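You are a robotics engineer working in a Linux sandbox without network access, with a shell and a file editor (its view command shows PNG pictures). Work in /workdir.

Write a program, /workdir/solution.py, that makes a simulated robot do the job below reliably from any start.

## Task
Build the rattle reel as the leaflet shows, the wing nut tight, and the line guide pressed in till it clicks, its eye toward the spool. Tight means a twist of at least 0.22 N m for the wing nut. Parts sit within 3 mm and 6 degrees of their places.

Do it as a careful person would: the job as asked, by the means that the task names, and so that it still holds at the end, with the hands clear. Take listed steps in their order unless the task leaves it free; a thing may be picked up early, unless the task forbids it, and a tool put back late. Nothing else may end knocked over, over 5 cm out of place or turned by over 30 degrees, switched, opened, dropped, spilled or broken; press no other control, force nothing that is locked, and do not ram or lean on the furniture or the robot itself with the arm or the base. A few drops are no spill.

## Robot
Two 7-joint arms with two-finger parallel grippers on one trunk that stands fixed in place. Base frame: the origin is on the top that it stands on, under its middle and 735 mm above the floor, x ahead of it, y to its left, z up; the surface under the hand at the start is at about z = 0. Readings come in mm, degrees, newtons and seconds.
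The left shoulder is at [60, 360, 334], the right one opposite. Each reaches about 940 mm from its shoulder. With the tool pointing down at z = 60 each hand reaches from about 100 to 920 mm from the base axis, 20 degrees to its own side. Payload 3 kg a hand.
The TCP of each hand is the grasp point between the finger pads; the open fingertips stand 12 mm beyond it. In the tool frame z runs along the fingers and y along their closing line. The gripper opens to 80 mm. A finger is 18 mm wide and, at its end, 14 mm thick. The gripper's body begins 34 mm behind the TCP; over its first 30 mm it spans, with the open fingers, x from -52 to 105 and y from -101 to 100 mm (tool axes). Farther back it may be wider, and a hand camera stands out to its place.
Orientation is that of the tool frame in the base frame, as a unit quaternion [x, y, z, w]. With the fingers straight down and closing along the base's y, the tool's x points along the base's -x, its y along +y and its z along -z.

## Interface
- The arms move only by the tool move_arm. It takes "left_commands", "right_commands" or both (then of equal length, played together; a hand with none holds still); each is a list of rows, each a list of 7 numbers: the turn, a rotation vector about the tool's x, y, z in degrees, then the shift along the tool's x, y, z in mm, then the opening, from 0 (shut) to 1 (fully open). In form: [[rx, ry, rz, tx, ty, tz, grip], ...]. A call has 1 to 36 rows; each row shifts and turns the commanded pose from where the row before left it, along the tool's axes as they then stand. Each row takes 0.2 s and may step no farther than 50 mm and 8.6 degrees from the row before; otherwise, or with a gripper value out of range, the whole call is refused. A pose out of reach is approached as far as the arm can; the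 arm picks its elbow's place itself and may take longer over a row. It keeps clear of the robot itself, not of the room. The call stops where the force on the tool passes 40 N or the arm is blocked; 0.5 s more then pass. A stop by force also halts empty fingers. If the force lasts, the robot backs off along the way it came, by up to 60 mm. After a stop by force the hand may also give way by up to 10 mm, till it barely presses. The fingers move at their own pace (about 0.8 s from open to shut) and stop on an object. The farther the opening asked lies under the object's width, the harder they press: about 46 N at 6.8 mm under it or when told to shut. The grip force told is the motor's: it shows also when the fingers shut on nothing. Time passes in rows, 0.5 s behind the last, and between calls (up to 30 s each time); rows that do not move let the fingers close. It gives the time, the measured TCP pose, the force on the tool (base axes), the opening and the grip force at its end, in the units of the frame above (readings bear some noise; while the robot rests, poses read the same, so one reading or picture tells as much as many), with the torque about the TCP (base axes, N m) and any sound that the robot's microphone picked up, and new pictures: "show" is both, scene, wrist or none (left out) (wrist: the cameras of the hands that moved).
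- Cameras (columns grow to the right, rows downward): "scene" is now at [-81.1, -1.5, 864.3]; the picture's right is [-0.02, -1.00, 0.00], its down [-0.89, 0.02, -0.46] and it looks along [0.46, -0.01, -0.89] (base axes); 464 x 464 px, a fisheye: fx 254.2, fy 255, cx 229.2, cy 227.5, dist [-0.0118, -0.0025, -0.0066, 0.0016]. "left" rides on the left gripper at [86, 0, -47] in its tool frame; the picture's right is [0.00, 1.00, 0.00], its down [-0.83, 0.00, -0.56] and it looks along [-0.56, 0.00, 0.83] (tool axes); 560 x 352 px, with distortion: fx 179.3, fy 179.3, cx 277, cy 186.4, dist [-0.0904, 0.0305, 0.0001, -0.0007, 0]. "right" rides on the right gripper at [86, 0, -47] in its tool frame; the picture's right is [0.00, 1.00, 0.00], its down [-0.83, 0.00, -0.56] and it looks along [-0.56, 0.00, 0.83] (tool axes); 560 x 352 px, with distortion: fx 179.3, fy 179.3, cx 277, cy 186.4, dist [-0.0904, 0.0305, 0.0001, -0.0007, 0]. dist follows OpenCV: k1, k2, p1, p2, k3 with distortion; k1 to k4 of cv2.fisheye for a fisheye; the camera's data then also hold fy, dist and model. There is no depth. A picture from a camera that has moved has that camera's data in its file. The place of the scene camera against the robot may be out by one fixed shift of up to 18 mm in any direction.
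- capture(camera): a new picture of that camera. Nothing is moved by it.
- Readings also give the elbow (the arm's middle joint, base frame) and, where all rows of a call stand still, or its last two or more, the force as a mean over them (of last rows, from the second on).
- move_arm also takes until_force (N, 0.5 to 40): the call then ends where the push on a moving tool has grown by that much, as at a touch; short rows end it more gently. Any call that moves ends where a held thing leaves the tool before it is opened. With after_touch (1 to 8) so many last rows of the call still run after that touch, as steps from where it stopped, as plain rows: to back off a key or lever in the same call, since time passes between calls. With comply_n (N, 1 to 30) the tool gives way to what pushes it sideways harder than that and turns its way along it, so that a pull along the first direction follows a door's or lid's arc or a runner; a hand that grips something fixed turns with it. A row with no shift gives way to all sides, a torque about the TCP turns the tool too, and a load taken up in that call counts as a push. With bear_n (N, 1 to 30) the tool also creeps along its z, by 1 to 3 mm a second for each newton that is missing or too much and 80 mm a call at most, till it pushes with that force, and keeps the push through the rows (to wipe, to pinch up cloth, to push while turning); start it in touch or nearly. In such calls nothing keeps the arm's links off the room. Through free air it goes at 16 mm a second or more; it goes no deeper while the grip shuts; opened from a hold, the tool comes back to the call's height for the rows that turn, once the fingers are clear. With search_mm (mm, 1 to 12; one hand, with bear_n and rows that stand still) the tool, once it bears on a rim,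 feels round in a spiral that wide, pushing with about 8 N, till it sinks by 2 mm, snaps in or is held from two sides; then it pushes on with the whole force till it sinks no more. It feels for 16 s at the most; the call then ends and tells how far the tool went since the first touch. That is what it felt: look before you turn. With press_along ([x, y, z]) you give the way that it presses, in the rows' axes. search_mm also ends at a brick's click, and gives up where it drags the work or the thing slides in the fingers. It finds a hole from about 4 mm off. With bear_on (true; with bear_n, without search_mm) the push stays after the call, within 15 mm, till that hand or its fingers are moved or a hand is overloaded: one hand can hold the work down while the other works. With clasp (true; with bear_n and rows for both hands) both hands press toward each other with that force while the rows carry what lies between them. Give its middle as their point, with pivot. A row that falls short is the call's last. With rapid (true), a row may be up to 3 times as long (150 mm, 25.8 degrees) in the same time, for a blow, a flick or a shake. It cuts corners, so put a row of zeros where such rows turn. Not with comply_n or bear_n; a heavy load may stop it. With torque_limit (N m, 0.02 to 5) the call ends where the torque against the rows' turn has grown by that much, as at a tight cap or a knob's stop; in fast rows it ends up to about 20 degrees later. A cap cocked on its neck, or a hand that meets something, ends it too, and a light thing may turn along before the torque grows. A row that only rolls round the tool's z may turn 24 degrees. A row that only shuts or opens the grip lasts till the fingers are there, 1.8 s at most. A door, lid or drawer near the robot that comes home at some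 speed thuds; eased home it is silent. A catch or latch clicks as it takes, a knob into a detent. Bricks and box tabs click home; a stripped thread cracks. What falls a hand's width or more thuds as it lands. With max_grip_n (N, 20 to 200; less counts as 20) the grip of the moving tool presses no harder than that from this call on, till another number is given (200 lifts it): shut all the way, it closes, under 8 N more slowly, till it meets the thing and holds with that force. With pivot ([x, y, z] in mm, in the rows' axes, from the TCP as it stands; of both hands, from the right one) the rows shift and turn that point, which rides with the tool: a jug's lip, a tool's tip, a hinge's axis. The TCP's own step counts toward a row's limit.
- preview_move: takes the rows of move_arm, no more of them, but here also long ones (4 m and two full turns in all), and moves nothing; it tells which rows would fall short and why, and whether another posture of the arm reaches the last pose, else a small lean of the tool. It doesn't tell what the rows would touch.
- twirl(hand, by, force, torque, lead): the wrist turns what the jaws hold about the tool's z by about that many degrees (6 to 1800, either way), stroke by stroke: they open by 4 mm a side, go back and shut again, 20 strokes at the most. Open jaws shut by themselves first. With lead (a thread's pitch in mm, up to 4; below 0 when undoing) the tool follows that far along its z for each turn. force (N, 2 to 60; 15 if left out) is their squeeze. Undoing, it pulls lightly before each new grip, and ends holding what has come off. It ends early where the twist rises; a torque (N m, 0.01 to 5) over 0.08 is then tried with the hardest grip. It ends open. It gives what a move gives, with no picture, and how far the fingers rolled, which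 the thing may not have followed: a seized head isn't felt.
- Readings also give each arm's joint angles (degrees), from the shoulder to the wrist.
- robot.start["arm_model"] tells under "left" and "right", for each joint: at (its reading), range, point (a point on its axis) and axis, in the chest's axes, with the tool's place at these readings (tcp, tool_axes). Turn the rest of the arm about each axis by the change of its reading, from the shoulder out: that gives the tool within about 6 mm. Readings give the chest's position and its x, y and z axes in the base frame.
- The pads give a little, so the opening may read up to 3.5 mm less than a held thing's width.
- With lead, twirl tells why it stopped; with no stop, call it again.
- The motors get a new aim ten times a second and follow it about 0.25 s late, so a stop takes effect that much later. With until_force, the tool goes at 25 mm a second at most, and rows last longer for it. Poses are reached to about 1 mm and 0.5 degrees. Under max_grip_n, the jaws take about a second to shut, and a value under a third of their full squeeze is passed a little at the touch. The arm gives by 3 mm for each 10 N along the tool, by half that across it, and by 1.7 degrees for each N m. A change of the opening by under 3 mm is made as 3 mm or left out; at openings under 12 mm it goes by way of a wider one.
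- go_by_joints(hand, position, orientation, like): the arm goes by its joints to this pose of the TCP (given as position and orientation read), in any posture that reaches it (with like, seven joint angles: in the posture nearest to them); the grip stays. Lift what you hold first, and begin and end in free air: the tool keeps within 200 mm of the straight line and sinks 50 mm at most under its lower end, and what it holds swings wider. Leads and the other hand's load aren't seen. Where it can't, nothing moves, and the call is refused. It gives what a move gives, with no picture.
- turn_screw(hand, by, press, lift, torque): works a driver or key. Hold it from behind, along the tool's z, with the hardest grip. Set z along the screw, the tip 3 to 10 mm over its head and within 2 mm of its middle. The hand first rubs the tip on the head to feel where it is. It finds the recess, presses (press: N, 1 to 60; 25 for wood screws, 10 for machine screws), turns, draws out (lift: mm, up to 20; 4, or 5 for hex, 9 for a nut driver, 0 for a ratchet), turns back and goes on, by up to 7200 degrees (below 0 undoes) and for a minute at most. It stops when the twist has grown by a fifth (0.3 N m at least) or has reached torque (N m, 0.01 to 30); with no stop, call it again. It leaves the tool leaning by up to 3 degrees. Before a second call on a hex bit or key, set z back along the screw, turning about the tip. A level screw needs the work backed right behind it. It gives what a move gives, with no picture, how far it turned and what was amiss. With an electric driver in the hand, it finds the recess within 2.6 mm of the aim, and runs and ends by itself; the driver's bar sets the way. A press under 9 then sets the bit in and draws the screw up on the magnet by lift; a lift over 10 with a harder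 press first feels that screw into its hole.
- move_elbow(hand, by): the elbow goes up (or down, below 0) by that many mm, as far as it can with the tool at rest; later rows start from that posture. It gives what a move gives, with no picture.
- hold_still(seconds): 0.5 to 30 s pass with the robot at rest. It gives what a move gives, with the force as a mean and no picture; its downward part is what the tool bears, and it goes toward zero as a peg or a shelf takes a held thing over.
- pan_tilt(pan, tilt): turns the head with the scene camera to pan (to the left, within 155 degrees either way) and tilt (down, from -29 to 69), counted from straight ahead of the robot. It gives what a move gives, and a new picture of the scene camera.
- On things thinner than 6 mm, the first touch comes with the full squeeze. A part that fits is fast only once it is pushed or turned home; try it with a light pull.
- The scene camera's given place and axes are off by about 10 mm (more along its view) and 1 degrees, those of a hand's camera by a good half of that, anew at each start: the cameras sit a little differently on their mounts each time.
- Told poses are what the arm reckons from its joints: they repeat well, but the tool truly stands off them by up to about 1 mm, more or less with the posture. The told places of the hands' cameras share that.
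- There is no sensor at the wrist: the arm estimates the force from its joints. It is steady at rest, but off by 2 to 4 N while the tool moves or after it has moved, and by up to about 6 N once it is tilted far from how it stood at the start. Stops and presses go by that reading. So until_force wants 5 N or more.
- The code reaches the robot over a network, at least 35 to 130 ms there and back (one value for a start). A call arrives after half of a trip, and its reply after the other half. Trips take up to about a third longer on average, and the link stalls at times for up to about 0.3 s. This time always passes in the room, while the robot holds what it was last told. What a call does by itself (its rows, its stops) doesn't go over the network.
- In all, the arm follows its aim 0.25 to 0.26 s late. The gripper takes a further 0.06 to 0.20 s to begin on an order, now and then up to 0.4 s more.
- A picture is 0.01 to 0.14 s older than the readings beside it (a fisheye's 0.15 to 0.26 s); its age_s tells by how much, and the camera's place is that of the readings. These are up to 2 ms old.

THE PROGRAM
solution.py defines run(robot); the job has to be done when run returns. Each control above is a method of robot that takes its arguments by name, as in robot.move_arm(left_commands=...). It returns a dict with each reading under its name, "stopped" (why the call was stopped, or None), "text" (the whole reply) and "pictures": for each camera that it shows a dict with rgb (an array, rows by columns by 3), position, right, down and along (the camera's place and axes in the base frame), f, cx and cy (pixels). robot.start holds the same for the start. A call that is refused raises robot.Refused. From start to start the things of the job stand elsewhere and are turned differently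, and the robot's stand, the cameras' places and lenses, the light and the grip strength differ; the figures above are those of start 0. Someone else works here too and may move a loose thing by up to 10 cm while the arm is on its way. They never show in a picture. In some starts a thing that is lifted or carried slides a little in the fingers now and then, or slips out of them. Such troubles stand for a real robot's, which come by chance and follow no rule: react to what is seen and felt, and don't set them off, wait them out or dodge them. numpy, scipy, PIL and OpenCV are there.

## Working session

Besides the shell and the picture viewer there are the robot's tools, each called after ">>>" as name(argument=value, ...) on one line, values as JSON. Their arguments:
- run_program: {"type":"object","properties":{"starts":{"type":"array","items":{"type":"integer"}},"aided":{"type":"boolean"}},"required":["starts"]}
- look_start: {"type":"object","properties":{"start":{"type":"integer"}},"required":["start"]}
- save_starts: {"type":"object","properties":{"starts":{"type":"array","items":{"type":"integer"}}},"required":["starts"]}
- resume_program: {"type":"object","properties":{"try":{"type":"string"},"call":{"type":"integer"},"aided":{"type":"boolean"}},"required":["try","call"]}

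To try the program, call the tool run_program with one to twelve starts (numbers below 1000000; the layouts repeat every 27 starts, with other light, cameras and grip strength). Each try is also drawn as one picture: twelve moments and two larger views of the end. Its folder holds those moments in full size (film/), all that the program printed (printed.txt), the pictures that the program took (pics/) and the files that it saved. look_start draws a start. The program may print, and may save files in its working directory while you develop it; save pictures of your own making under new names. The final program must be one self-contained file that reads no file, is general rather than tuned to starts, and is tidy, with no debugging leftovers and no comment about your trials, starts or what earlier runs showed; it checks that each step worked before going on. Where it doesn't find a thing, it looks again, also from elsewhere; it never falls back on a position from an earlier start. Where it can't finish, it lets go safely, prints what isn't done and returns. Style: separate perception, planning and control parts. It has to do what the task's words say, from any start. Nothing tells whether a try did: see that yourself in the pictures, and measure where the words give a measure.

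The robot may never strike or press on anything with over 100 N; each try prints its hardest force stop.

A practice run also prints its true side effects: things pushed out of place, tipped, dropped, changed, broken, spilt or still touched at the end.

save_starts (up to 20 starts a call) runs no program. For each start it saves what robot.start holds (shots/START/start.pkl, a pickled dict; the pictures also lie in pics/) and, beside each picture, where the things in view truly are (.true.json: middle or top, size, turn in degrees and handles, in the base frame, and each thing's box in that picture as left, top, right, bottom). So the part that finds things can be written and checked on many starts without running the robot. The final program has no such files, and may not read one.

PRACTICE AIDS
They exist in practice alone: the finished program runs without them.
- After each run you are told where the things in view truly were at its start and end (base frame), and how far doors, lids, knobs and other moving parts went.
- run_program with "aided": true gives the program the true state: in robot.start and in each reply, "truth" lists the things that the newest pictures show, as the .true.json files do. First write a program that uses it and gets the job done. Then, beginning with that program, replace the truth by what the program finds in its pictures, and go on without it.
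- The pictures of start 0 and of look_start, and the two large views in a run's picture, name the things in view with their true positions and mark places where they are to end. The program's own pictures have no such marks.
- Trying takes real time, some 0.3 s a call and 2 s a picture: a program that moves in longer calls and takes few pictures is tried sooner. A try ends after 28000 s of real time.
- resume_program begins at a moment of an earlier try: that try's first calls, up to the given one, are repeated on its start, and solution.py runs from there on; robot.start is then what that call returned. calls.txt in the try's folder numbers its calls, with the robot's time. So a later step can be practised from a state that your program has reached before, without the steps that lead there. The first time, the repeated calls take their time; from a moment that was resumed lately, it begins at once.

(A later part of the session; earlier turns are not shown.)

```bash
cd /workdir && cat src/e_plan.py
```

```text
# ======================================================================================
# Planning: room, reach and routes
# ======================================================================================

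class Relief:
    """The height of all that stands on the table, on a 1 mm grid, grown sideways by some margins."""

    MARGINS = (1, 3, 6, 12)
    CORNER, CELLS = np.array([-250.0, -950.0]), np.array([1350, 1600])

    def __init__(self, bodies):
        hulls = [body.pose(hull) for body in bodies for hull in body.shape.hulls]
        hulls.sort(key=lambda hull: hull[:, 2].max())
        levels = [np.zeros(self.CELLS[::-1], np.float32) for _ in self.MARGINS]
        for hull in hulls:
            outline = cv2.convexHull(np.rint((hull[:, :2] - self.CORNER) * 8).astype(np.int32))
            top = max(float(hull[:, 2].max()), 0.0)
            for margin, level in zip(self.MARGINS, levels):
                cv2.fillConvexPoly(level, outline, top, cv2.LINE_8, 3)
                if margin > 1:
                    cv2.polylines(level, [outline], True, top, 2 * margin - 1, cv2.LINE_8, 3)
        self.levels = np.array(levels).reshape(len(levels), -1)

    def rise(self, points, margins=slice(None)):
        """How far a cloud of points (or each of many) must rise to be clear, for each margin; below 0: room to spare."""
        col, row = (np.clip(points[..., k] - self.CORNER[k] + 0.5, 0, self.CELLS[k] - 1).astype(int) for k in (0, 1))
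        return (self.levels[margins].take(row * self.CELLS[0] + col, -1) - points[..., 2]).max(-1)


@functools.lru_cache(maxsize=None)
def palm_points():
    """Points on the hand behind the fingers, with some room to spare."""
    shape = Shape().solid_box((-22, -103, -62), (22, 103, -32)).solid_box((-32, -103, -104), (32, 103, -62))
    shape.solid_box((-56, -19, -90), (-22, 19, -43.5))
    shape.solid_box((-35, -12, -8), (35, 12, 8), Pose([55, 0, -80.5], turn(EY, -21)))
    shape.solid_box((-16, -17, -16), (16, 17, 17), Pose([92.4, 0, -67], turn(EY, -34)))
    points = np.vstack([shape.skin(6.0), Shape().solid_cylinder(52, -180, -104).skin(14.0)])
    return points[shape.distance(points + 2 * EZ) > -1.5]


@functools.lru_cache(maxsize=64)
def finger_points(opening, shut):
    """Points on all that the fingers sweep from the opening to where they shut."""
    shape = Shape()
    for side in (-1, 1):
        inner, outer = side * shut / 2, side * opening / 2
        shape.solid_box((-9, inner, -6.5), (9, outer + side * 14.5, FINGERTIP))
        shape.solid_box((-10.5, inner + side * 8, -14), (10.5, outer + side * 21, -6.5))
        shape.solid_box((-10.5, inner + side * 12, -34), (10.5, outer + side * 26.5, -14))
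    return shape.skin(3.0)


class Chain:
    """An arm's joints: in what posture it holds a pose of the tool, and how hard that is."""

    BOWL = np.array([turn(toward(a), tip) @ -EZ for tip, step in ((0, 360), (30, 60), (60, 36), (90, 30))
                     for a in range(0, 360, step)])
    # Spots on the hand, and how far the robot keeps the wrist and each of them from its own axes.
    SPOTS = np.array([(0, 0, -240), (0, 80, -50), (0, -80, -50), (90, 0, -67), (0, 0, 0)])
    FROM_OTHER_ARM = (225, 192, 130, 130, 122, 120)
    FROM_MAST = (140, 125, 90, 90, 85, 95)

    def __init__(self, start, hand):
        model = start["arm_model"][hand]
        chest = Pose(start["chest position"], np.array(start["chest axes"]).T)
        self.rest, self.limits = np.array(model["at"], float), np.array(model["range"], float).T
        self.points, self.axes = chest(model["point"]), np.array(model["axis"]) @ chest.R.T
        self.tool = chest @ Pose(model["tcp"], np.array(model["tool_axes"]).T)
        self.shoulder = self.points[0]
        self.roll_sense = -np.sign(self.axes[6] @ self.tool.axis)

    def forward(self, joints):
        """Points and axes of the joints, and places and axes of the tool, for rows of joint angles."""
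        R, t = np.tile(np.eye(3), (len(joints), 1, 1)), np.zeros((len(joints), 3))
        points, axes = [], []
        for k in range(7):
            points.append(R @ self.points[k] + t)
            axes.append(R @ self.axes[k])
            spin = Rotation.from_rotvec(axes[k] * (joints[:, [k]] - self.rest[k]), degrees=True).as_matrix()
            R, t = spin @ R, points[k] + np.einsum("nij,nj->ni", spin, t - points[k])
        return np.stack(points, 1), np.stack(axes, 1), R @ self.tool.p + t, R @ self.tool.R

    def postures(self, poses):
        """Joint angles for the poses with the elbow up, and a strain that is infinite out of reach."""
        p, R = np.array([pose.p for pose in poses]), np.array([pose.R for pose in poses])
        joints = np.tile([0.0, 15.0, 0.0, 120.0, 0.0, 45.0, 0.0], (len(poses), 1))
        bearing = np.array([self.bearing(pose) - self.bearing(self.tool) for pose in poses])
        twist = np.array([twist_of(pose.R) - twist_of(self.tool.R) for pose in poses])
        joints[:, 0] = self.rest[0] + self.axes[0, 2] * bearing
        joints[:, 6] = self.rest[6] + self.roll_sense * (twist - bearing)
        for _ in range(25):
            points, axes, at, facing = self.forward(joints)
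            miss = np.c_[p - at, 300 * Rotation.from_matrix(R @ facing.transpose(0, 2, 1)).as_rotvec()]
            J = np.concatenate([np.cross(axes, at[:, None] - points), 300 * axes], 2) * [[1], [1], [0], *[[1]] * 4]
            pull = np.linalg.solve(J.transpose(0, 2, 1) @ J + 150 * np.eye(6), miss[:, :, None])
            joints += np.clip(np.degrees(J @ pull)[:, :, 0], -20, 20)
            joints[:, 3] = joints[:, 3].clip(30, 185)
        middle = self.limits.mean(0)
        joints[:, 6] = middle[6] + wrap(joints[:, 6] - middle[6])
        room = np.minimum(joints - self.limits[0], self.limits[1] - joints)
        room[:, 3] = np.minimum(room[:, 3] + 1, joints[:, 3] - 38)
        strain = 1.5 * (np.maximum(1 - room / [20, 20, 20, 14, 60, 20, 60], 0) ** 2).sum(1)
        spots = np.concatenate([points[:, [5]], p[:, None] + np.einsum("nij,kj->nki", R, self.SPOTS)], 1)
        for centre, needs in ((self.shoulder * [1, -1, 0], self.FROM_OTHER_ARM), (0 * EZ, self.FROM_MAST)):
            gaps = np.linalg.norm((spots - centre)[:, :, :2], axis=2)
            strain += (np.maximum(needs - gaps + 12, 0).max(1) / 16) ** 2
        return joints, np.where((np.linalg.norm(miss, axis=1) < 3) & (room.min(1) > 2), strain, np.inf)

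    def bearing(self, pose):
        return heading_of(pose([0, 0, -210]) - self.shoulder)

    def link_points(self, joints, swivels=(0,)):
        """For each posture, points on the underside of the wrist and the forearm, swivelled about the tool's axis."""
        points, axes, _, _ = self.forward(joints)
        wrist, flange, up, across = points[:, 5], points[:, 6], self.roll_sense * axes[:, 4], axes[:, 5]
        head = flange + axes[:, 6] * ((wrist - flange) * axes[:, 6]).sum(1, keepdims=True)
        balls = [(head, 60), (wrist + 220 * up, 60), (wrist + 290 * up, 60), (points[:, 3], 70)]
        for swivel in swivels:
            spin = Rotation.from_rotvec(swivel * axes[:, 6], degrees=True)
            balls += [(head + spin.apply(wrist - head + along * up - aside * across), 54)
                      for along, aside in ((0, -5), (0, 40), (0, 85), (70, 80), (140, 55))]
        return np.concatenate([centre[:, None] + r * self.BOWL for centre, r in balls], 1)

    def link_cost(self, joints, relief):
        """What it costs that the links are near to things; the arm picks its swivel itself."""
        upright_rise, any_rise = (relief.rise(self.link_points(joints, swivels), -1) for swivels in ((0,), (-50, -25, 25, 50)))
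        return np.where(upright_rise > -5, np.inf, 7 * np.clip(any_rise / 15 + 0.7, 0, 1))


def twist_of(R):
    """The heading of a tool, once it is swung back to point straight down."""
    return heading_of(turn_between(R[:, 2], -EZ) @ -R[:, 0])


def sweep(chain, start, goal, roll):
    """Poses from start to goal, turning the way round in which the last joint rolls by about roll."""
    wanted = chain.roll_sense * roll + chain.bearing(goal) - chain.bearing(start)
    first = twist_of(start.R)
    twist = wanted + wrap(twist_of(goal.R) - first - wanted)
    swings = [Rotation.from_matrix(turn_between(-EZ, pose.axis)).as_rotvec() for pose in (start, goal)]
    count = 1 + int(max(np.linalg.norm(goal.p - start.p) / 42, abs(twist) / 7.5,
                        np.degrees(np.linalg.norm(swings[1] - swings[0])) / 7.5))
    return [Pose(start.p + t * (goal.p - start.p),
                 Rotation.from_rotvec((1 - t) * swings[0] + t * swings[1]).as_matrix() @ tool_down(first + t * twist))
            for t in np.arange(1, count + 1) / count]


def routes(chain, joints, start, goal, cloud, relief, floor, hubs):
    """Ways from start to goal that go up, across and down, clear of everything; the shortest first.

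    None of them folds the elbow to its end: the arm gets round that by postures which it can't leave.
    """
    first_fold = chain.postures([start])[0][0, 3]
    for hub in [None, *hubs]:
        stops = [goal]
        if hub is not None:
            halfway = sweep(chain, start, goal, chain.postures([goal])[0][0, 6] - joints[6])
            stops.insert(0, Pose([*hub[:2], max(start.p[2], goal.p[2])], tool_down(twist_of(halfway[len(halfway) // 2].R))))
        way, roll = [start], joints[6]
        for stop, posture in zip(stops, chain.postures(stops)[0]):
            way += sweep(chain, way[-1], stop, posture[6] - roll)
            roll = posture[6]
        links, points = chain.link_points(chain.postures(way)[0], (-50, 0, 50)), np.array([pose(cloud) for pose in way])
        rises = [relief.rise(points, -1) + 10, floor - points[:, :, 2].min(1), relief.rise(links, -1) + 15]
        heights = maximum_filter1d([pose.p[2] for pose in way] + np.max(rises, 0), 3)
        ends = np.linspace(max(start.p[2], heights[0]), max(goal.p[2], heights[-1]), len(way))
        level = np.maximum(ends, np.minimum(np.maximum.accumulate(heights), np.maximum.accumulate(heights[::-1])[::-1]))
        way = [Pose([*pose.p[:2], z], pose.R) for pose, z in zip(way, level)] + [goal]
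        if level.max() < 460 and chain.postures(way)[0][:, 3].max() < max(chain.limits[1, 3], first_fold + 1):
            yield way


def escapes(start, cloud, relief):
    """Clear ways from the start to high above the table that begin with a step to one side; the shortest first."""
    for reach, rise, heading in itertools.product((40, 120, 250), (120, 60, 30, 0), range(0, 360, 45)):
        lifted = start.shifted(rise * EZ)
        if relief.rise(lifted(cloud) + np.linspace(0, reach, 30)[:, None, None] * toward(heading), 2).max() < -3:
            aside = lifted.shifted(reach * toward(heading))
            yield [lifted, aside, aside.shifted(max(300 - aside.p[2], 0) * EZ)]


# ======================================================================================
# Planning: grips
# ======================================================================================

class Hold(NamedTuple):
    """Where a part is pinched to be fitted."""

    width: float            # between the pads
    height: float           # of the pinch on the part's axis
    depth: float            # of the pinch along the fingers, from the TCP
    first: float = 0.0      # a heading of the tool, in the part's frame, that it can be pinched from
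    period: int = 15        # of these headings
    shallow: float = 2.0    # by how much the pinch may be nearer to the fingertips


# The hubs of the halves have facets, and turn in the fingers unless they are pinched on two of them.
HOLDS = {
    "spacer": Hold(24, 7, 7),
    "bushing": Hold(12.5, 60, 4),
    "red half": Hold(22, 38.5, 6, 7.5),
    "bell": Hold(14, 10.5, 7),
    "rung": Hold(9.9, 45, 6),
    "cream half": Hold(26, 20, 6.5, 7.5),
    "washer": Hold(26, 1.5, 7.5, shallow=4.3),
    "wing nut": Hold(17.8, 5.8, 8, 0, 180),
    "guide": Hold(12.6, 33, 5, shallow=3.5),
}
# Other pinches, the best first: the spot, the width, and the axis of the part along which the fingers close.
PINCHES = {
    "spacer": [((0, 0, 6), 24, 0), ((0, 0, 6), 12, 2)],
    "bushing": [*(((0, 0, z), 12.5, 0) for z in (50, 19, 34.5, 62, 7)), ((0, 0, 34.5), 66, 2)],
    "bell": [((0, 0, 9), 15, 0), ((0, 0, 5), 16, 0), ((0, 0, 8.9), 17.8, 2)],
    "rung": [*(((0, 0, z), 9.9, 0) for z in (37, 15, 26, 45, 7)), ((0, 0, 26), 50, 2)],
    "wing nut": [((0, 0, 14.1), 40.7, 0), ((0, 0, 5.8), 17.8, 1), ((14, 0, 14.5), 3.8, 1), ((-14, 0, 14.5), 3.8, 1)],
    "guide": [*(((0, 0, z), 12.6, closing) for closing in (1, 0) for z in (31, 20)), ((0, 0, 30.5), 61, 2)],
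}
LEANS = (0, 10, -10, 20, -20, 31, -31, 43, -43, 54, -54, 66, -66)
ROOM_TO_TAKE, ROOM_TO_LEAVE = 14.0, 8.0
AWKWARD, EASY_ENOUGH, TOO_HARD = 4.0, 8.0, 28.0
SPOOL_ROOM = 122.0
ROUND_ABOUT = np.array([r * toward(a) for r in np.linspace(0, 1, 6) for a in range(0, 360, 20)])


class Grip(NamedTuple):
    """The tool and the middle of the pinch, in the frame of the part that is held."""

    pose: Pose
    pinch: np.ndarray
    width: float
    cost: float = 0.0


class Goal(NamedTuple):
    """The poses in which a part may be put down, each with a cost."""

    seats: list
    costs: list
    fall: float = 0.0       # how far above the seat it may be let go
    fall_cost: float = 0.1  # for each mm of that


class Transfer(NamedTuple):
    """One way to take a part to its goal."""

    hand: str
    grip: Grip
    seat: Pose
    fall: float
    cost: float


@functools.lru_cache(maxsize=None)
def fitting_grips(name):
    """All grips by the part's hold in which only the pads touch it."""
    hold, grips = HOLDS[name], []
    hand = np.vstack([finger_points(hold.width + ROOM_TO_TAKE, hold.width + 3.6), palm_points()])
    for lean, side, shallow in itertools.product(LEANS, (0, 2.5, -2.5, 4.5, -4.5, 6, -6), (0, hold.shallow)):
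        clear = {}
        for heading in np.arange(hold.first, 360, hold.period):
            R = tool_down(heading, lean)
            pose = Pose(hold.height * EZ - R @ [side, 0, hold.depth + shallow], R)
            alike = heading % PERIODS.get(name, hold.period)
            if alike not in clear:
                clear[alike] = SHAPES[name].distance(pose(hand)).min() > 1.45
            if clear[alike]:
                grips.append(Grip(pose, hold.height * EZ, hold.width, abs(lean) / 25 + (side / 4) ** 2 + 0.3 * shallow))
    return grips


def rough_grips(part, ground):
    """Grips of a part as it lies, as deep as the ground lets the fingers go: enough to shift it or stand it up."""
    grips = []
    for rank, (spot, width, closing) in enumerate(PINCHES.get(part.name, ())):
        across, pinch = part.pose.R[:, closing], part.pose(spot)
        hand = np.vstack([finger_points(width + ROOM_TO_TAKE, width + 5), palm_points()])
        # A lying shaft touches the pads along a line, so that their corners are enough to hold it.
        firm, deepest = (9.5, 10.3) if part.shape.middle[2] > 20 and closing < 2 else (6.5, 9.7)
        for way, lean, side in itertools.product((90, -90), (*LEANS[:9], 25, -25), (0, 3, -3, 4.5, -4.5, 6, -6)):
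            R = tool_down(heading_of(across) + way, lean)
            below = pinch[2] - ground - 1.0 - (9 * abs(R[2, 0]) + side * R[2, 0])
            depth = max(FINGERTIP + below / R[2, 2], 4.0)
            tool = Pose(pinch - R @ [side, 0, depth], R)
            far_end = part.name in RODS and part.pose.tilt > 45 and R[:, 2] @ (pinch - part.middle) > 1
            if abs(across[2]) < 0.4 and depth < deepest and not far_end and part.distance(tool(hand)).min() > 1.0:
                cost = 2 + 0.7 * rank + abs(lean) / 40 + (side / 5) ** 2 + max(depth - firm, 0) ** 2 / 1.5
                grips.append(Grip(part.pose.inverse() @ tool, np.array(spot, float), width, cost))
    return grips


def room_cost(relief, tool, fingers, fall, fall_cost):
    """What it costs to have the hand so near to things, and how far it is best raised for that."""
    if tool.axis[2] > -0.38 or abs(tool.R[2, 1]) > 0.45:
        return np.inf, 0.0
    rise = np.maximum(relief.rise(tool(fingers))[:3, None] + 0.9, relief.rise(tool(palm_points()))[1:] + 0.5).clip(0)
    cost = np.where(rise <= fall, np.add.outer([1.5, 0.3, 0.0], [1.0, 0.25, 0.0]) + fall_cost * rise, np.inf)
    return cost.min() + 4 * abs(tool.R[2, 1]), rise.ravel()[cost.argmin()]


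def efforts(grips, frames, arms, relief, room, fall=0.0, fall_cost=0.0):
    """For each grip on a part in each frame: the tool's axes, each arm's cost, and the fall."""
    tools = [frame @ grip.pose for grip in grips for frame in frames]
    axes = np.array([tool.R.ravel() for tool in tools])
    widths = np.repeat([grip.width for grip in grips], len(frames))

    def groups(*columns):
        return np.unique(np.rint(np.c_[columns] + 0.123), axis=0, return_index=True, return_inverse=True)[1:]

    firsts, group = groups(20 * axes, [3 * tool.p for tool in tools], widths)
    near, falls = np.array([room_cost(relief, tools[k], finger_points(widths[k] + room, widths[k]), fall, fall_cost)
                            for k in firsts])[group.ravel()].T
    costs, usable = np.tile(near, (len(arms), 1)), np.flatnonzero(np.isfinite(near))
    if len(usable):
        firsts, group = groups(20 * axes[usable], [frames[k % len(frames)].p for k in usable])
        poses = [tools[k].shifted(height * EZ) for height in (0, 90) for k in usable[firsts]]
        for cost, arm in zip(costs, arms):
            joints, strain = arm.chain.postures(poses)
            ease = (2 * strain + np.abs(joints[:, 6] - arm.joints[6]) / 500).reshape(2, -1).max(0)
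            cost[usable] += (ease + arm.chain.link_cost(joints[:len(firsts)], relief))[group.ravel()]
    shape = (len(grips), len(frames))
    return axes.reshape(*shape, 9), costs.reshape(-1, *shape), falls.reshape(shape)


class Choices:
    """The ways to take a part to a goal, ranked by the room for the hand and the ease of the arm."""

    def __init__(self, part, goal, scene, arms, grips, most=None, held=False):
        """most limits the grips that are tried at the goal; held says that the part is in the hand already."""
        self.part, self.goal, self.arms = part, goal, arms
        relief = Relief(scene.solids(without=part))
        self.pick_axes, picks, _ = efforts(grips, [part.pose], arms, relief, ROOM_TO_TAKE)
        picks = picks[:, :, 0] + np.add.outer([0.6 * arm.parked for arm in arms], [grip.cost for grip in grips])
        picks = np.zeros_like(picks) if held else picks
        kept = np.argsort(picks.min(0))[:max((picks.min(0) < TOO_HARD).sum(), 1)]
        if most:
            kinds = np.c_[8 * self.pick_axes[kept, 0], [grips[k].width / 10 for k in kept]]
            firsts = np.unique(np.rint(kinds), axis=0, return_index=True)[1]
            kept = kept[np.sort(firsts)][:most]
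        self.grips, self.picks, self.pick_axes = [grips[k] for k in kept], picks[:, kept], self.pick_axes[kept, 0]
        self.place_axes, self.places, self.falls = efforts(self.grips, goal.seats, arms, relief, ROOM_TO_LEAVE,
                                                           goal.fall, goal.fall_cost)
        self.places += goal.costs

    def best(self):
        total = self.picks[:, :, None] + self.places
        a, g, s = np.unravel_index(total.argmin(), total.shape)
        if total[a, g, s] < TOO_HARD:
            return Transfer(self.arms[a].hand, self.grips[g], self.goal.seats[s], self.falls[g, s], total[a, g, s])
        return None

    def reject(self, transfer, placing):
        """Rules out the pick or the placing of this transfer, and makes those like it dearer."""
        frame, axes, costs = ((transfer.seat, self.place_axes, self.places) if placing else
                              (self.part.pose, self.pick_axes, self.picks))
        gaps = np.degrees(np.linalg.norm(axes - (frame.R @ transfer.grip.pose.R).ravel(), axis=-1)) / np.sqrt(2)
        costs[[arm.hand for arm in self.arms].index(transfer.hand)] += np.where(gaps < 3, np.inf, 3 * np.exp(-(gaps / 40) ** 2))

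    def avoid(self, seat):
        """Makes this seat, and those like it, dearer."""
        for k, other in enumerate(self.goal.seats):
            gap = np.linalg.norm(other.p - seat.p) / 40 + np.linalg.norm(other.R - seat.R)
            self.places[:, :, k] += np.inf if other is seat else 2 * np.exp(-gap ** 2)


def crowding(spot, relief):
    """What it costs that things stand round the spot."""
    return max(relief.rise(spot + 110 * ROUND_ABOUT)[0] - 35, 0) / 60


def free_spots(part, scene, arms, count):
    """Level places on the board with room round them, within easy reach of both arms."""
    relief = Relief(scene.solids(without=part))
    spots = scene.board.pose(grid(120, 10, (2 * EX, EY)))
    spots[:, 2] = scene.ground(spots)
    foot = np.hypot(*part.shape.corners[:, :2].T).max()
    base, room = (0.5 * foot, foot + 2) if foot > 30 else (foot + 5, part.shape.radius + 12)
    spots = np.array([spot for spot in spots
                      if np.linalg.norm(spot - part.middle) > 40 and spot[2] < BOARD_TOP + 3
                      and np.linalg.norm((spot - scene.axle)[:2]) > SPOOL_ROOM
                      and np.ptp(scene.ground(spot + base * ROUND_ABOUT)) < 1
                      and relief.rise(spot + room * ROUND_ABOUT)[2] < 1]).reshape(-1, 3)
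    if not len(spots):
        return []
    costs = np.array([crowding(spot, relief) for spot in spots])
    for other in scene.loose:
        costs += 0.5 * (other is not part) * (np.linalg.norm(spots - other.middle, axis=1) < 55 + other.shape.radius)
    for arm in arms:
        poses = [Pose(spot + 70 * EZ, tool_down(heading_of(spot - arm.chain.shoulder))) for spot in spots]
        costs += np.minimum(arm.chain.postures(poses)[1], 3)
    chosen = []
    for spot in spots[np.argsort(costs)]:
        if len(chosen) < count and all(np.linalg.norm(spot - other) > 55 for other in chosen):
            chosen.append(spot)
    return chosen


def goal_aside(part, scene, arms, may_lie=True, held=False):
    """Places to put a part down for a new grip: on its foot, or tipped so little that it drops onto it."""
    stances, fall = [(np.eye(3), 0.0)], 3.0
    if part.pose.tilt > 45 and part.name in LYING:
        stances += [(LYING[part.name], 11.0)] * may_lie + [(turn(EX, 180), 0.0)] * (part.name in RODS)
        if part.shape.middle[2] < 12:
            stances, fall = stances + [(turn(EX, tilt), (tilt / 26) ** 3) for tilt in (12, 26, 36)], 36.0
    if held:
        stances, fall = stances + [(part.pose.R, 12.0)], 36.0
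    spots = free_spots(part, scene, arms, 8)
    stances = [(turn(EZ, yaw) @ R, cost) for R, cost in stances for yaw in range(0, 360, 30)]
    return Goal([resting(part.shape, spot, R) for spot in spots for R, _ in stances],
                [0.15 * k + cost for k in range(len(spots)) for _, cost in stances], fall, fall_cost=0.1)


def landed(part, seat):
    """The pose in which a part comes to rest that is let go in this seat."""
    return seat if 45 < seat.tilt < 135 else upright([*seat.p[:2], part.at(seat).lowest], seat.yaw)


def trouble_to_take(part, scene, arms):
    """What it will cost to take the part for fitting from where it lies, once the spool stands on the axle."""
    spool = Body(Shape().solid_cylinder(DISC_RADIUS, 0, AXLE_TOP), Pose(scene.axle))
    relief = Relief([spool, *(body for body in scene.solids(without=part) if body.name != "red half")])
    grips = fitting_grips(part.name)
    costs = efforts(grips, [part.pose], arms, relief, ROOM_TO_TAKE)[1][:, :, 0] + [grip.cost for grip in grips]
    return np.inf if part.pose.tilt > 45 else costs.min()


def detour(part, scene, arms, will_do, moves=2, limit=TOO_HARD):
    """Choices that put the part aside, by any grip, to where it will do after so many moves at most; or None."""
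    goal, start = goal_aside(part, scene, arms, may_lie=moves > 1), part.pose
    grips = fitting_grips(part.name) + rough_grips(part, scene.ground(part.middle[None])[0])
    choices = Choices(part, goal, scene, arms, grips, most=40) if goal.seats else None
    for _ in range(12):
        transfer = choices and choices.best()
        if not transfer or transfer.cost > limit:
            break
        part.pose = landed(part, transfer.seat)
        onward = will_do() or part.pose.tilt > 45 and detour(part, scene, arms, will_do, moves - 1)
        part.pose = start
        if onward:
            return choices
        choices.avoid(transfer.seat)
    return None


def plan(part, goal, scene, arms, roundabout, shortcut):
    """Choices that take the part to the goal, or else aside to where it can be taken from; or None."""
    def direct():
        return Choices(part, goal, scene, arms, fitting_grips(part.name))

    choices, aside = direct(), None
    best = choices.best() if shortcut else None
    if roundabout and not (best and best.cost < EASY_ENOUGH):
        aside = detour(part, scene, arms, lambda: direct().best(), limit=best.cost - 2 if best else TOO_HARD)
    return aside or (choices if best else None)


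def shoves(part, scene, arms, length=55):
    """Arms, and poses from and to which their shut fingers push the part into the open; the best first."""
    around, with_part = Relief(scene.solids(without=part)), Relief(scene.solids())
    fingers, floor = finger_points(0, 0), np.array([*part.middle[:2], part.lowest])
    backs, steps, found = np.arange(12, 60, 3)[:, None], np.linspace(0, 1, 12)[:, None], []
    for heading in range(0, 360, 20):
        way = toward(heading)
        if around.rise(floor + 2 * EZ + way * (8 + length * steps), 1) > 0:
            continue
        end = floor + length * way
        gain = crowding(end, around) + max(around.rise(end + 36 * ROUND_ABOUT)[0], 0) / 10
        gain += max(SPOOL_ROOM + 30 - np.linalg.norm((end - scene.axle)[:2]), 0) / 30
        for twist, lean in itertools.product(range(0, 360, 45), LEANS[:7]):
            R = tool_down(heading + twist, lean)
            tool = Pose(floor + EZ - R @ [0, 0, FINGERTIP] + 9 * abs(R[2, 0]) * EZ, R)
            room = with_part.rise(tool(fingers) - (backs * way)[:, None], 1) < 0
            if room.any():
                back = backs[room.argmax(), 0]
                path = (way * (length * steps - back))[:, None]
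                if max(around.rise(tool(fingers) + path, 0).max(), around.rise(tool(palm_points()) + path, 1).max()) < 0:
                    cost = gain + abs(lean) / 30 + 0.7 * (twist % 90 > 0) + back / 30
                    found.append((cost, tool.shifted(-back * way), tool.shifted((length - back) * way)))
    ranked = []
    for arm in arms if found else ():
        joints, strain = arm.chain.postures([pose for _, *ends in found for pose in ends])
        ease = (2 * strain + arm.chain.link_cost(joints, around)).reshape(-1, 2).max(1)
        ranked += [(cost + extra, arm, start, end) for (cost, start, end), extra in zip(found, ease)]
    return [item[1:] for item in sorted(ranked, key=lambda item: item[0]) if item[0] < TOO_HARD]


def screwing_poses(nut, arms):
    """Arms and poses of their tools square on the nut, the easiest first."""
    hold = HOLDS["wing nut"]
    poses = [Pose(nut.pose.p + (hold.height + hold.depth) * EZ, tool_down(nut.pose.yaw + side)) for side in (0, 180)]
    ranked = [(strain + abs(joints[6] - arm.chain.limits[:, 6].mean() - 40 * arm.chain.roll_sense) / 50, arm, pose)
              for arm in arms for pose, joints, strain in zip(poses, *arm.chain.postures(poses))]
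    return [(arm, pose) for cost, arm, pose in sorted(ranked, key=lambda item: item[0]) if cost < TOO_HARD]


def viewpoints(place, arms, relief, heights=(70, 130), leans=(-35, -15, 10), ahead=0):
    """Arms and poses of their tools for a look at the place, the easiest first."""
    poses = [Pose(place + height * EZ + ahead * toward(heading), tool_down(heading, lean))
             for height in heights for heading in range(0, 360, 30) for lean in leans]
    poses = [pose for pose in poses
             if max(relief.rise(pose(points), -1) for points in (palm_points(), finger_points(40, 40))) < -8]
    ranked = [(strain + 0.5 * arm.parked + pose.p[2] / 200 + abs(joints[6] - arm.joints[6]) / 400, arm, pose)
              for arm in arms if poses for pose, joints, strain in zip(poses, *arm.chain.postures(poses))]
    return [(arm, pose) for cost, arm, pose in sorted(ranked, key=lambda item: item[0]) if cost < 5]
```

```bash
cd /workdir && cat src/f_control.py
```

```text
# ======================================================================================
# Control
# ======================================================================================

class Stuck(Exception):
    """A step that the robot can't do."""


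class Mishap(Exception):
    """Something that went wrong, which a new try may put right."""


class Slip(Mishap):
    """A part has left the fingers."""


class Arm:
    """One arm: its readings, the pose that it was last told, and its camera."""

    TIGHT = 0.55  # N m as read; the reading may be 0.2 over the true twist

    def __init__(self, robot, hand):
        self.robot, self.hand = robot, hand
        self.mount, self.chain = Mount(), Chain(robot.start, hand)
        self.held, self.grip, self.parked, self.clicked = None, None, False, False
        self.offset = np.zeros(3)
        self.read(robot.start)
        self.aim = self.pose
        self.opening = FULL_OPENING if self.width > 75 else self.width

    def read(self, reply):
        def reading(name):
            return np.array(reply[f"{self.hand}_{name}"], float)

        self.reply = reply
        self.pose = Pose(reading("position") + self.offset, Rotation.from_quat(reading("orientation")).as_matrix())
        self.width = float(reading("width"))
        self.force, self.torque = reading("wrist_force"), reading("wrist_torque")
        self.joints = reading("joint angles")
        self.clicked |= any(sound in str(reply.get("heard")) for sound in ("click", "snap"))

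    def rows_through(self, poses, step=48.0, swing=8.4):
        """Rows that lead from the aim through the poses, each with the aim that it leaves."""
        rows, start = [], self.aim
        for goal in poses:
            spin = Rotation.from_matrix(start.R.T @ goal.R).as_rotvec(degrees=True)
            count = int(max(np.linalg.norm(goal.p - start.p) / step, np.linalg.norm(spin) / swing)) + 1
            shift, R = (goal.p - start.p) / count, Rotation.from_rotvec(spin / count, degrees=True).as_matrix()
            for _ in range(count):
                row = [*(spin / count), *(shift @ start.R), self.opening / FULL_OPENING]
                start = Pose(start.p + shift, start.R @ R)
                rows.append(([float(x) for x in row], start))
        return rows

    def send(self, rows, **options):
        self.read(self.robot.move_arm(**{f"{self.hand}_commands": rows}, **options))
        return not self.reply["stopped"] and "out of reach" not in self.reply["text"]

    def move(self, poses, step=48.0, swing=8.4, **options):
        """Goes through the poses; tells whether the arm got to the end."""
        rows = self.rows_through(poses, step, swing)
        for first in range(0, len(rows), 36):
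            chunk = rows[first:first + 36]
            before, self.aim = self.aim, chunk[-1][1]
            if not self.send([row for row, _ in chunk], **options):
                self.resume_from_stop(before)
                return False
            self.follow_reading()
        return True

    def resume_from_stop(self, before):
        if "row's line" in (self.reply["stopped"] or "") and np.allclose(before.R, self.aim.R, atol=1e-3):
            way = unit(self.aim.p - before.p)
            self.aim = self.aim.shifted(way * (way @ (self.pose.p - self.aim.p)))
            if np.linalg.norm(self.aim.p - self.pose.p) < 2.0:
                return
        self.aim = self.pose

    def follow_reading(self):
        """Draws the reckoned aim toward the reading: in free air the arm keeps that close to it."""
        spin = Rotation.from_matrix(self.pose.R @ self.aim.R.T).as_rotvec()
        gap = self.pose.p - self.aim.p
        if np.linalg.norm(self.force) < 6.0:
            self.aim = Pose(self.pose.p - np.clip(0.7 * gap, -0.45, 0.45),
                            Rotation.from_rotvec(0.25 * spin).as_matrix() @ self.aim.R)

    def can_follow(self, poses):
        stride = len(poses) // 16 + 1
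        poses = poses[:2] + poses[2:-3:stride] + poses[2:][-3:]
        rows = [row for row, _ in self.rows_through(poses, step=600.0, swing=90.0)]
        try:
            return "fall short" not in self.robot.preview_move(**{f"{self.hand}_commands": rows})["text"]
        except self.robot.Refused:
            return False

    def go_by_joints(self, goal):
        """Goes to the goal joint by joint, with the elbow up; tells whether it got there."""
        try:
            self.read(self.robot.go_by_joints(
                hand=self.hand, position=goal.p.tolist(), like=self.chain.postures([goal])[0][0].tolist(),
                orientation=Rotation.from_matrix(goal.R).as_quat().tolist()))
        except self.robot.Refused:
            return False
        self.aim = self.pose
        return not self.reply["stopped"]

    def still_row(self):
        return [0.0] * 6 + [self.opening / FULL_OPENING]

    def set_opening(self, opening, **options):
        self.opening = float(np.clip(opening, 0, FULL_OPENING))
        self.send([self.still_row()] * 2, **options)

    def rise(self, by, step=5.0):
        """Goes straight up, slowly at first."""
        slow = [self.aim.shifted(k * EZ) for k in (4, 8, 12) if k < by]
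        return self.move([*slow, self.aim.shifted(by * EZ)], step=step)

    def lower(self, goal, rims=(), end=0.0, up=EZ):
        """Feels its way down to end mm over the goal, slowest near the rims; gives how far it fell short."""
        heights = [max(self.aim.p[2] - goal.p[2], end + 0.1)]
        while heights[-1] > end:
            near = min(abs(heights[-1] - 1 - rim) for rim in (*rims, 0)) < 4
            heights.append(max(heights[-1] - (1.5 if near else 4.5), end))
        self.move([goal.shifted(height * up / up[2]) for height in heights[1:]], until_force=8)
        return self.pose.p[2] - goal.p[2] - end

    def take(self, part, grip):
        """Comes down on the part from right above it, pinches it and lifts it; tells whether it has it."""
        pick, self.clicked = part.pose @ grip.pose, False
        up = part.pose.axis if part.pose.tilt < 25 else EZ
        self.move([pick.shifted((part.highest + 18 - pick.p[2]) * up / up[2])])
        if self.lower(pick, up=up) < 2.5 and self.pinch(part, grip):
            self.move([self.aim.shifted(10 * up), self.aim.shifted(10 * up + 16 * EZ)], step=5.0)
            return True
        self.rise(part.highest + 30 - self.aim.p[2], 10.0)
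        return False

    def pinch(self, part, grip):
        """Shuts the fingers on the part, and opens them again unless they find its width; tells which."""
        pose = self.pose.inverse() @ part.pose
        self.set_opening(0)
        if -4.5 < self.width - grip.width < 3.5 and self.width > 1.0:
            self.held = part.at(pose.shifted(-pose(grip.pinch)[1] * EY))
            self.grip = grip._replace(width=self.width)
            return True
        self.set_opening(max(grip.width, self.width) + ROOM_TO_TAKE)
        return False

    def holds(self):
        return self.width > max(self.grip.width - 5.0, 1.0)

    def let_go(self):
        self.set_opening(self.grip.width + 1 + ROOM_TO_LEAVE)
        self.held = None

    def height_over(self, seat):
        """How far the held part is over its seat."""
        return self.pose(self.held.pose.p)[2] - seat.p[2]

    def insert(self, seat, rims, end, snug):
        """Lowers the held part over its rims, pecking about where it meets one; tells whether it is in.

        The pecks go farthest along the pads, where the part may have slid unseen. A snug part may bind
        as soon as it enters its second rim, and would then pull out what it sits on.
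        """
        place, deep = seat @ self.held.pose.inverse(), rims[1] - 0.8 if snug else rims[-1] - 4.0
        frame = turn(EZ, twist_of(place.R))
        shifts = [r * toward(a + first) for r, first in ((0.9, 0), (1.7, 30)) for a in (0, 180, 60, 240, 120, 300)]
        shifts += [side * r * EX for r in (2.6, 3.8, 5.0) for side in (1, -1)]
        self.move([place.shifted((rims[0] + 4) * EZ)], step=4.0)
        self.lower(place, rims, end)
        for shift in [*shifts, None]:
            height = self.height_over(seat)
            caught = height < rims[0] - 4.0 and (shift is None or np.linalg.norm(shift) > 2)
            if not self.holds() or not self.reply["stopped"] or height < max(end + 1.0, deep) or caught:
                return self.holds()
            if shift is not None:
                peck = place.shifted(frame @ shift)
                self.move([Pose([*p[:2], self.pose.p[2] + 3], place.R) for p in (self.aim.p, peck.p)])
                self.lower(peck, rims, end)
        return False

    def press(self, place, forces):
        """Presses down past the place, each time harder, till something clicks; tells whether it did."""
        for force in forces:
            if not self.clicked:
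                self.move([place.shifted(-22 * EZ)], step=1.5, until_force=force)
        return self.clicked

    def shove(self, start, end):
        """Comes down with the shut fingers, and pushes what lies before them as far as it goes easily."""
        if self.lower(start) < 2.5:
            self.move([end], step=5.0, until_force=8)
            self.move([self.aim.shifted(4 * unit(start.p - end.p))])
        self.rise(70, 20.0)

    def roll(self, by, rest=0, **options):
        """Turns the tool clockwise about its own axis, and rests for some rows; gives how far it got."""
        before, count = twist_of(self.pose.R), int(np.ceil(by / 12))
        self.send([[0, 0, by / count, 0, 0, 0, self.opening / FULL_OPENING]] * count + [self.still_row()] * rest, **options)
        self.aim = self.pose
        return by / 2 + wrap(before - twist_of(self.pose.R) - by / 2)

    def stroke(self, **options):
        """Turns the pinched nut as far as the wrist has room, in small steps once it resists; gives (tight, how far)."""
        room = max(self.chain.roll_sense * (self.joints[6] - self.chain.limits[:, 6].mean()) + 75, 5.0)
        turned = self.roll(room, torque_limit=0.25, **options)
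        for _ in range(40):
            if (self.torque[2] > 0.2 or self.reply["stopped"]) and turned < room + 50:
                turned += self.roll(3, rest=3)
                if self.torque[2] > self.TIGHT:
                    return True, turned
            elif turned < room - 3:
                turned += self.roll(room - turned, torque_limit=0.25)
        return False, turned

    def screw_down(self, grasp, depth):
        """Turns a wing nut down by up to that depth, from this pose of the tool on it; gives (tight, how far)."""
        tight, total, start = False, 0.0, grasp.shifted(EZ)
        if self.lower(start) > 2.5:
            return tight, total
        for stroke in range(20):
            self.move([start])
            self.set_opening(0)
            pinched = self.width > 12
            if pinched:
                tight, turned = self.stroke(**({"bear_n": 5} if stroke in (0, 1, 14) else {}))
                total += turned
            self.set_opening(50)
            self.aim = self.pose
            if tight or not pinched:
                break
            over = Pose(grasp.p + (1 - min(total * PITCH / 360, depth)) * EZ, tool_down(twist_of(self.pose.R)))
            start = over @ Pose(R=turn(EZ, -180))
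            self.move([over, over @ Pose(R=turn(EZ, -90)), start])
        return tight, total

    def look(self):
        self.send([self.still_row()], show="wrist")
        view = View(self.reply["pictures"][self.hand], self.mount, self.pose.shifted(-self.offset), self.width)
        view.drift = self.offset.copy()
        return view

    def correct(self, offset):
        """Takes note of how far the tool truly stands off its told place."""
        self.pose, self.aim = self.pose.shifted(offset - self.offset), self.aim.shifted(offset - self.offset)
        self.offset = offset.copy()

    def load(self):
        return [] if self.held is None else [self.held.at(self.pose @ self.held.pose)]

    def cloud(self):
        """Points on the hand and on what it holds, in the tool's frame."""
        held = [] if self.held is None else [self.held.pose(self.held.shape.skin(4.0))]
        opening = round(max(self.width, self.opening))
        return np.vstack([palm_points(), finger_points(opening, opening), *held])


class Rig:
    """Both arms, moved round the things of the scene; one is parked while the other works."""

    PARKS = {"left": (-15.0, 380.0, 430.0), "right": (-85.0, 520.0, 380.0)}
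    CRUISE = 85.0

    def __init__(self, robot, scene):
        self.scene = scene
        self.arms = {hand: Arm(robot, hand) for hand in HANDS}

    def travel(self, arm, goal, then=(), floor=CRUISE):
        """Takes the hand to the goal by a clear way, if it can then go on and back up; tells whether it got there."""
        for other in self.arms.values():
            if other is not arm and not other.parked:
                self.park(other)
        return self.drive(arm, goal, [*then, goal.shifted(max(170 - goal.p[2], 1) * EZ)], floor)

    def ways(self, arm, start, joints, goal, cloud, floor=CRUISE):
        hubs = [self.scene.board.pose([x, 0, 0]) for x in (0, 200)] + [arm.chain.shoulder + 430 * EX]
        return routes(arm.chain, joints, start, goal, cloud, Relief(self.scene.solids()), floor, hubs)

    def drive(self, arm, goal, then, floor):
        for way in self.ways(arm, arm.aim, arm.joints, goal, arm.cloud(), floor):
            if arm.can_follow(way + list(then)):
                arm.parked = False
                return arm.move(way)
        return False

    def can_carry(self, arm, pick, above, place):
        """Whether the arm, which stands over the pick, can go on from there to the place."""
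        ways = self.ways(arm, pick, arm.joints, above, arm.cloud(), self.CRUISE + 50)
        return any(arm.can_follow([pick, *way, place]) for way in ways)

    def look(self, arm, focus):
        """A picture from the hand, whose place is put right by the board and the bracket in it."""
        view = arm.look()
        self.scene.register(view, focus, arm.load())
        arm.correct(view.drift)
        return view

    def unwind(self, arm, goal):
        """Gets an arm out of a cramped posture: high up by any way, and from there to the goal."""
        for way in escapes(arm.aim, arm.cloud(), Relief(self.scene.solids())):
            if arm.can_follow(way):
                return arm.move(way) and (arm.go_by_joints(goal) or self.drive(arm, goal, (), 150.0))
        return False

    def park(self, arm):
        bearing, radius, z = self.PARKS[arm.hand]
        place = arm.chain.shoulder + radius * toward(bearing)
        rest = Pose([*place[:2], z], tool_down(bearing))
        arm.parked = self.drive(arm, rest, (), 150.0) or self.unwind(arm, rest)
        if not arm.parked:
            raise Stuck(f"the {arm.hand} arm can't get out of the way")
```

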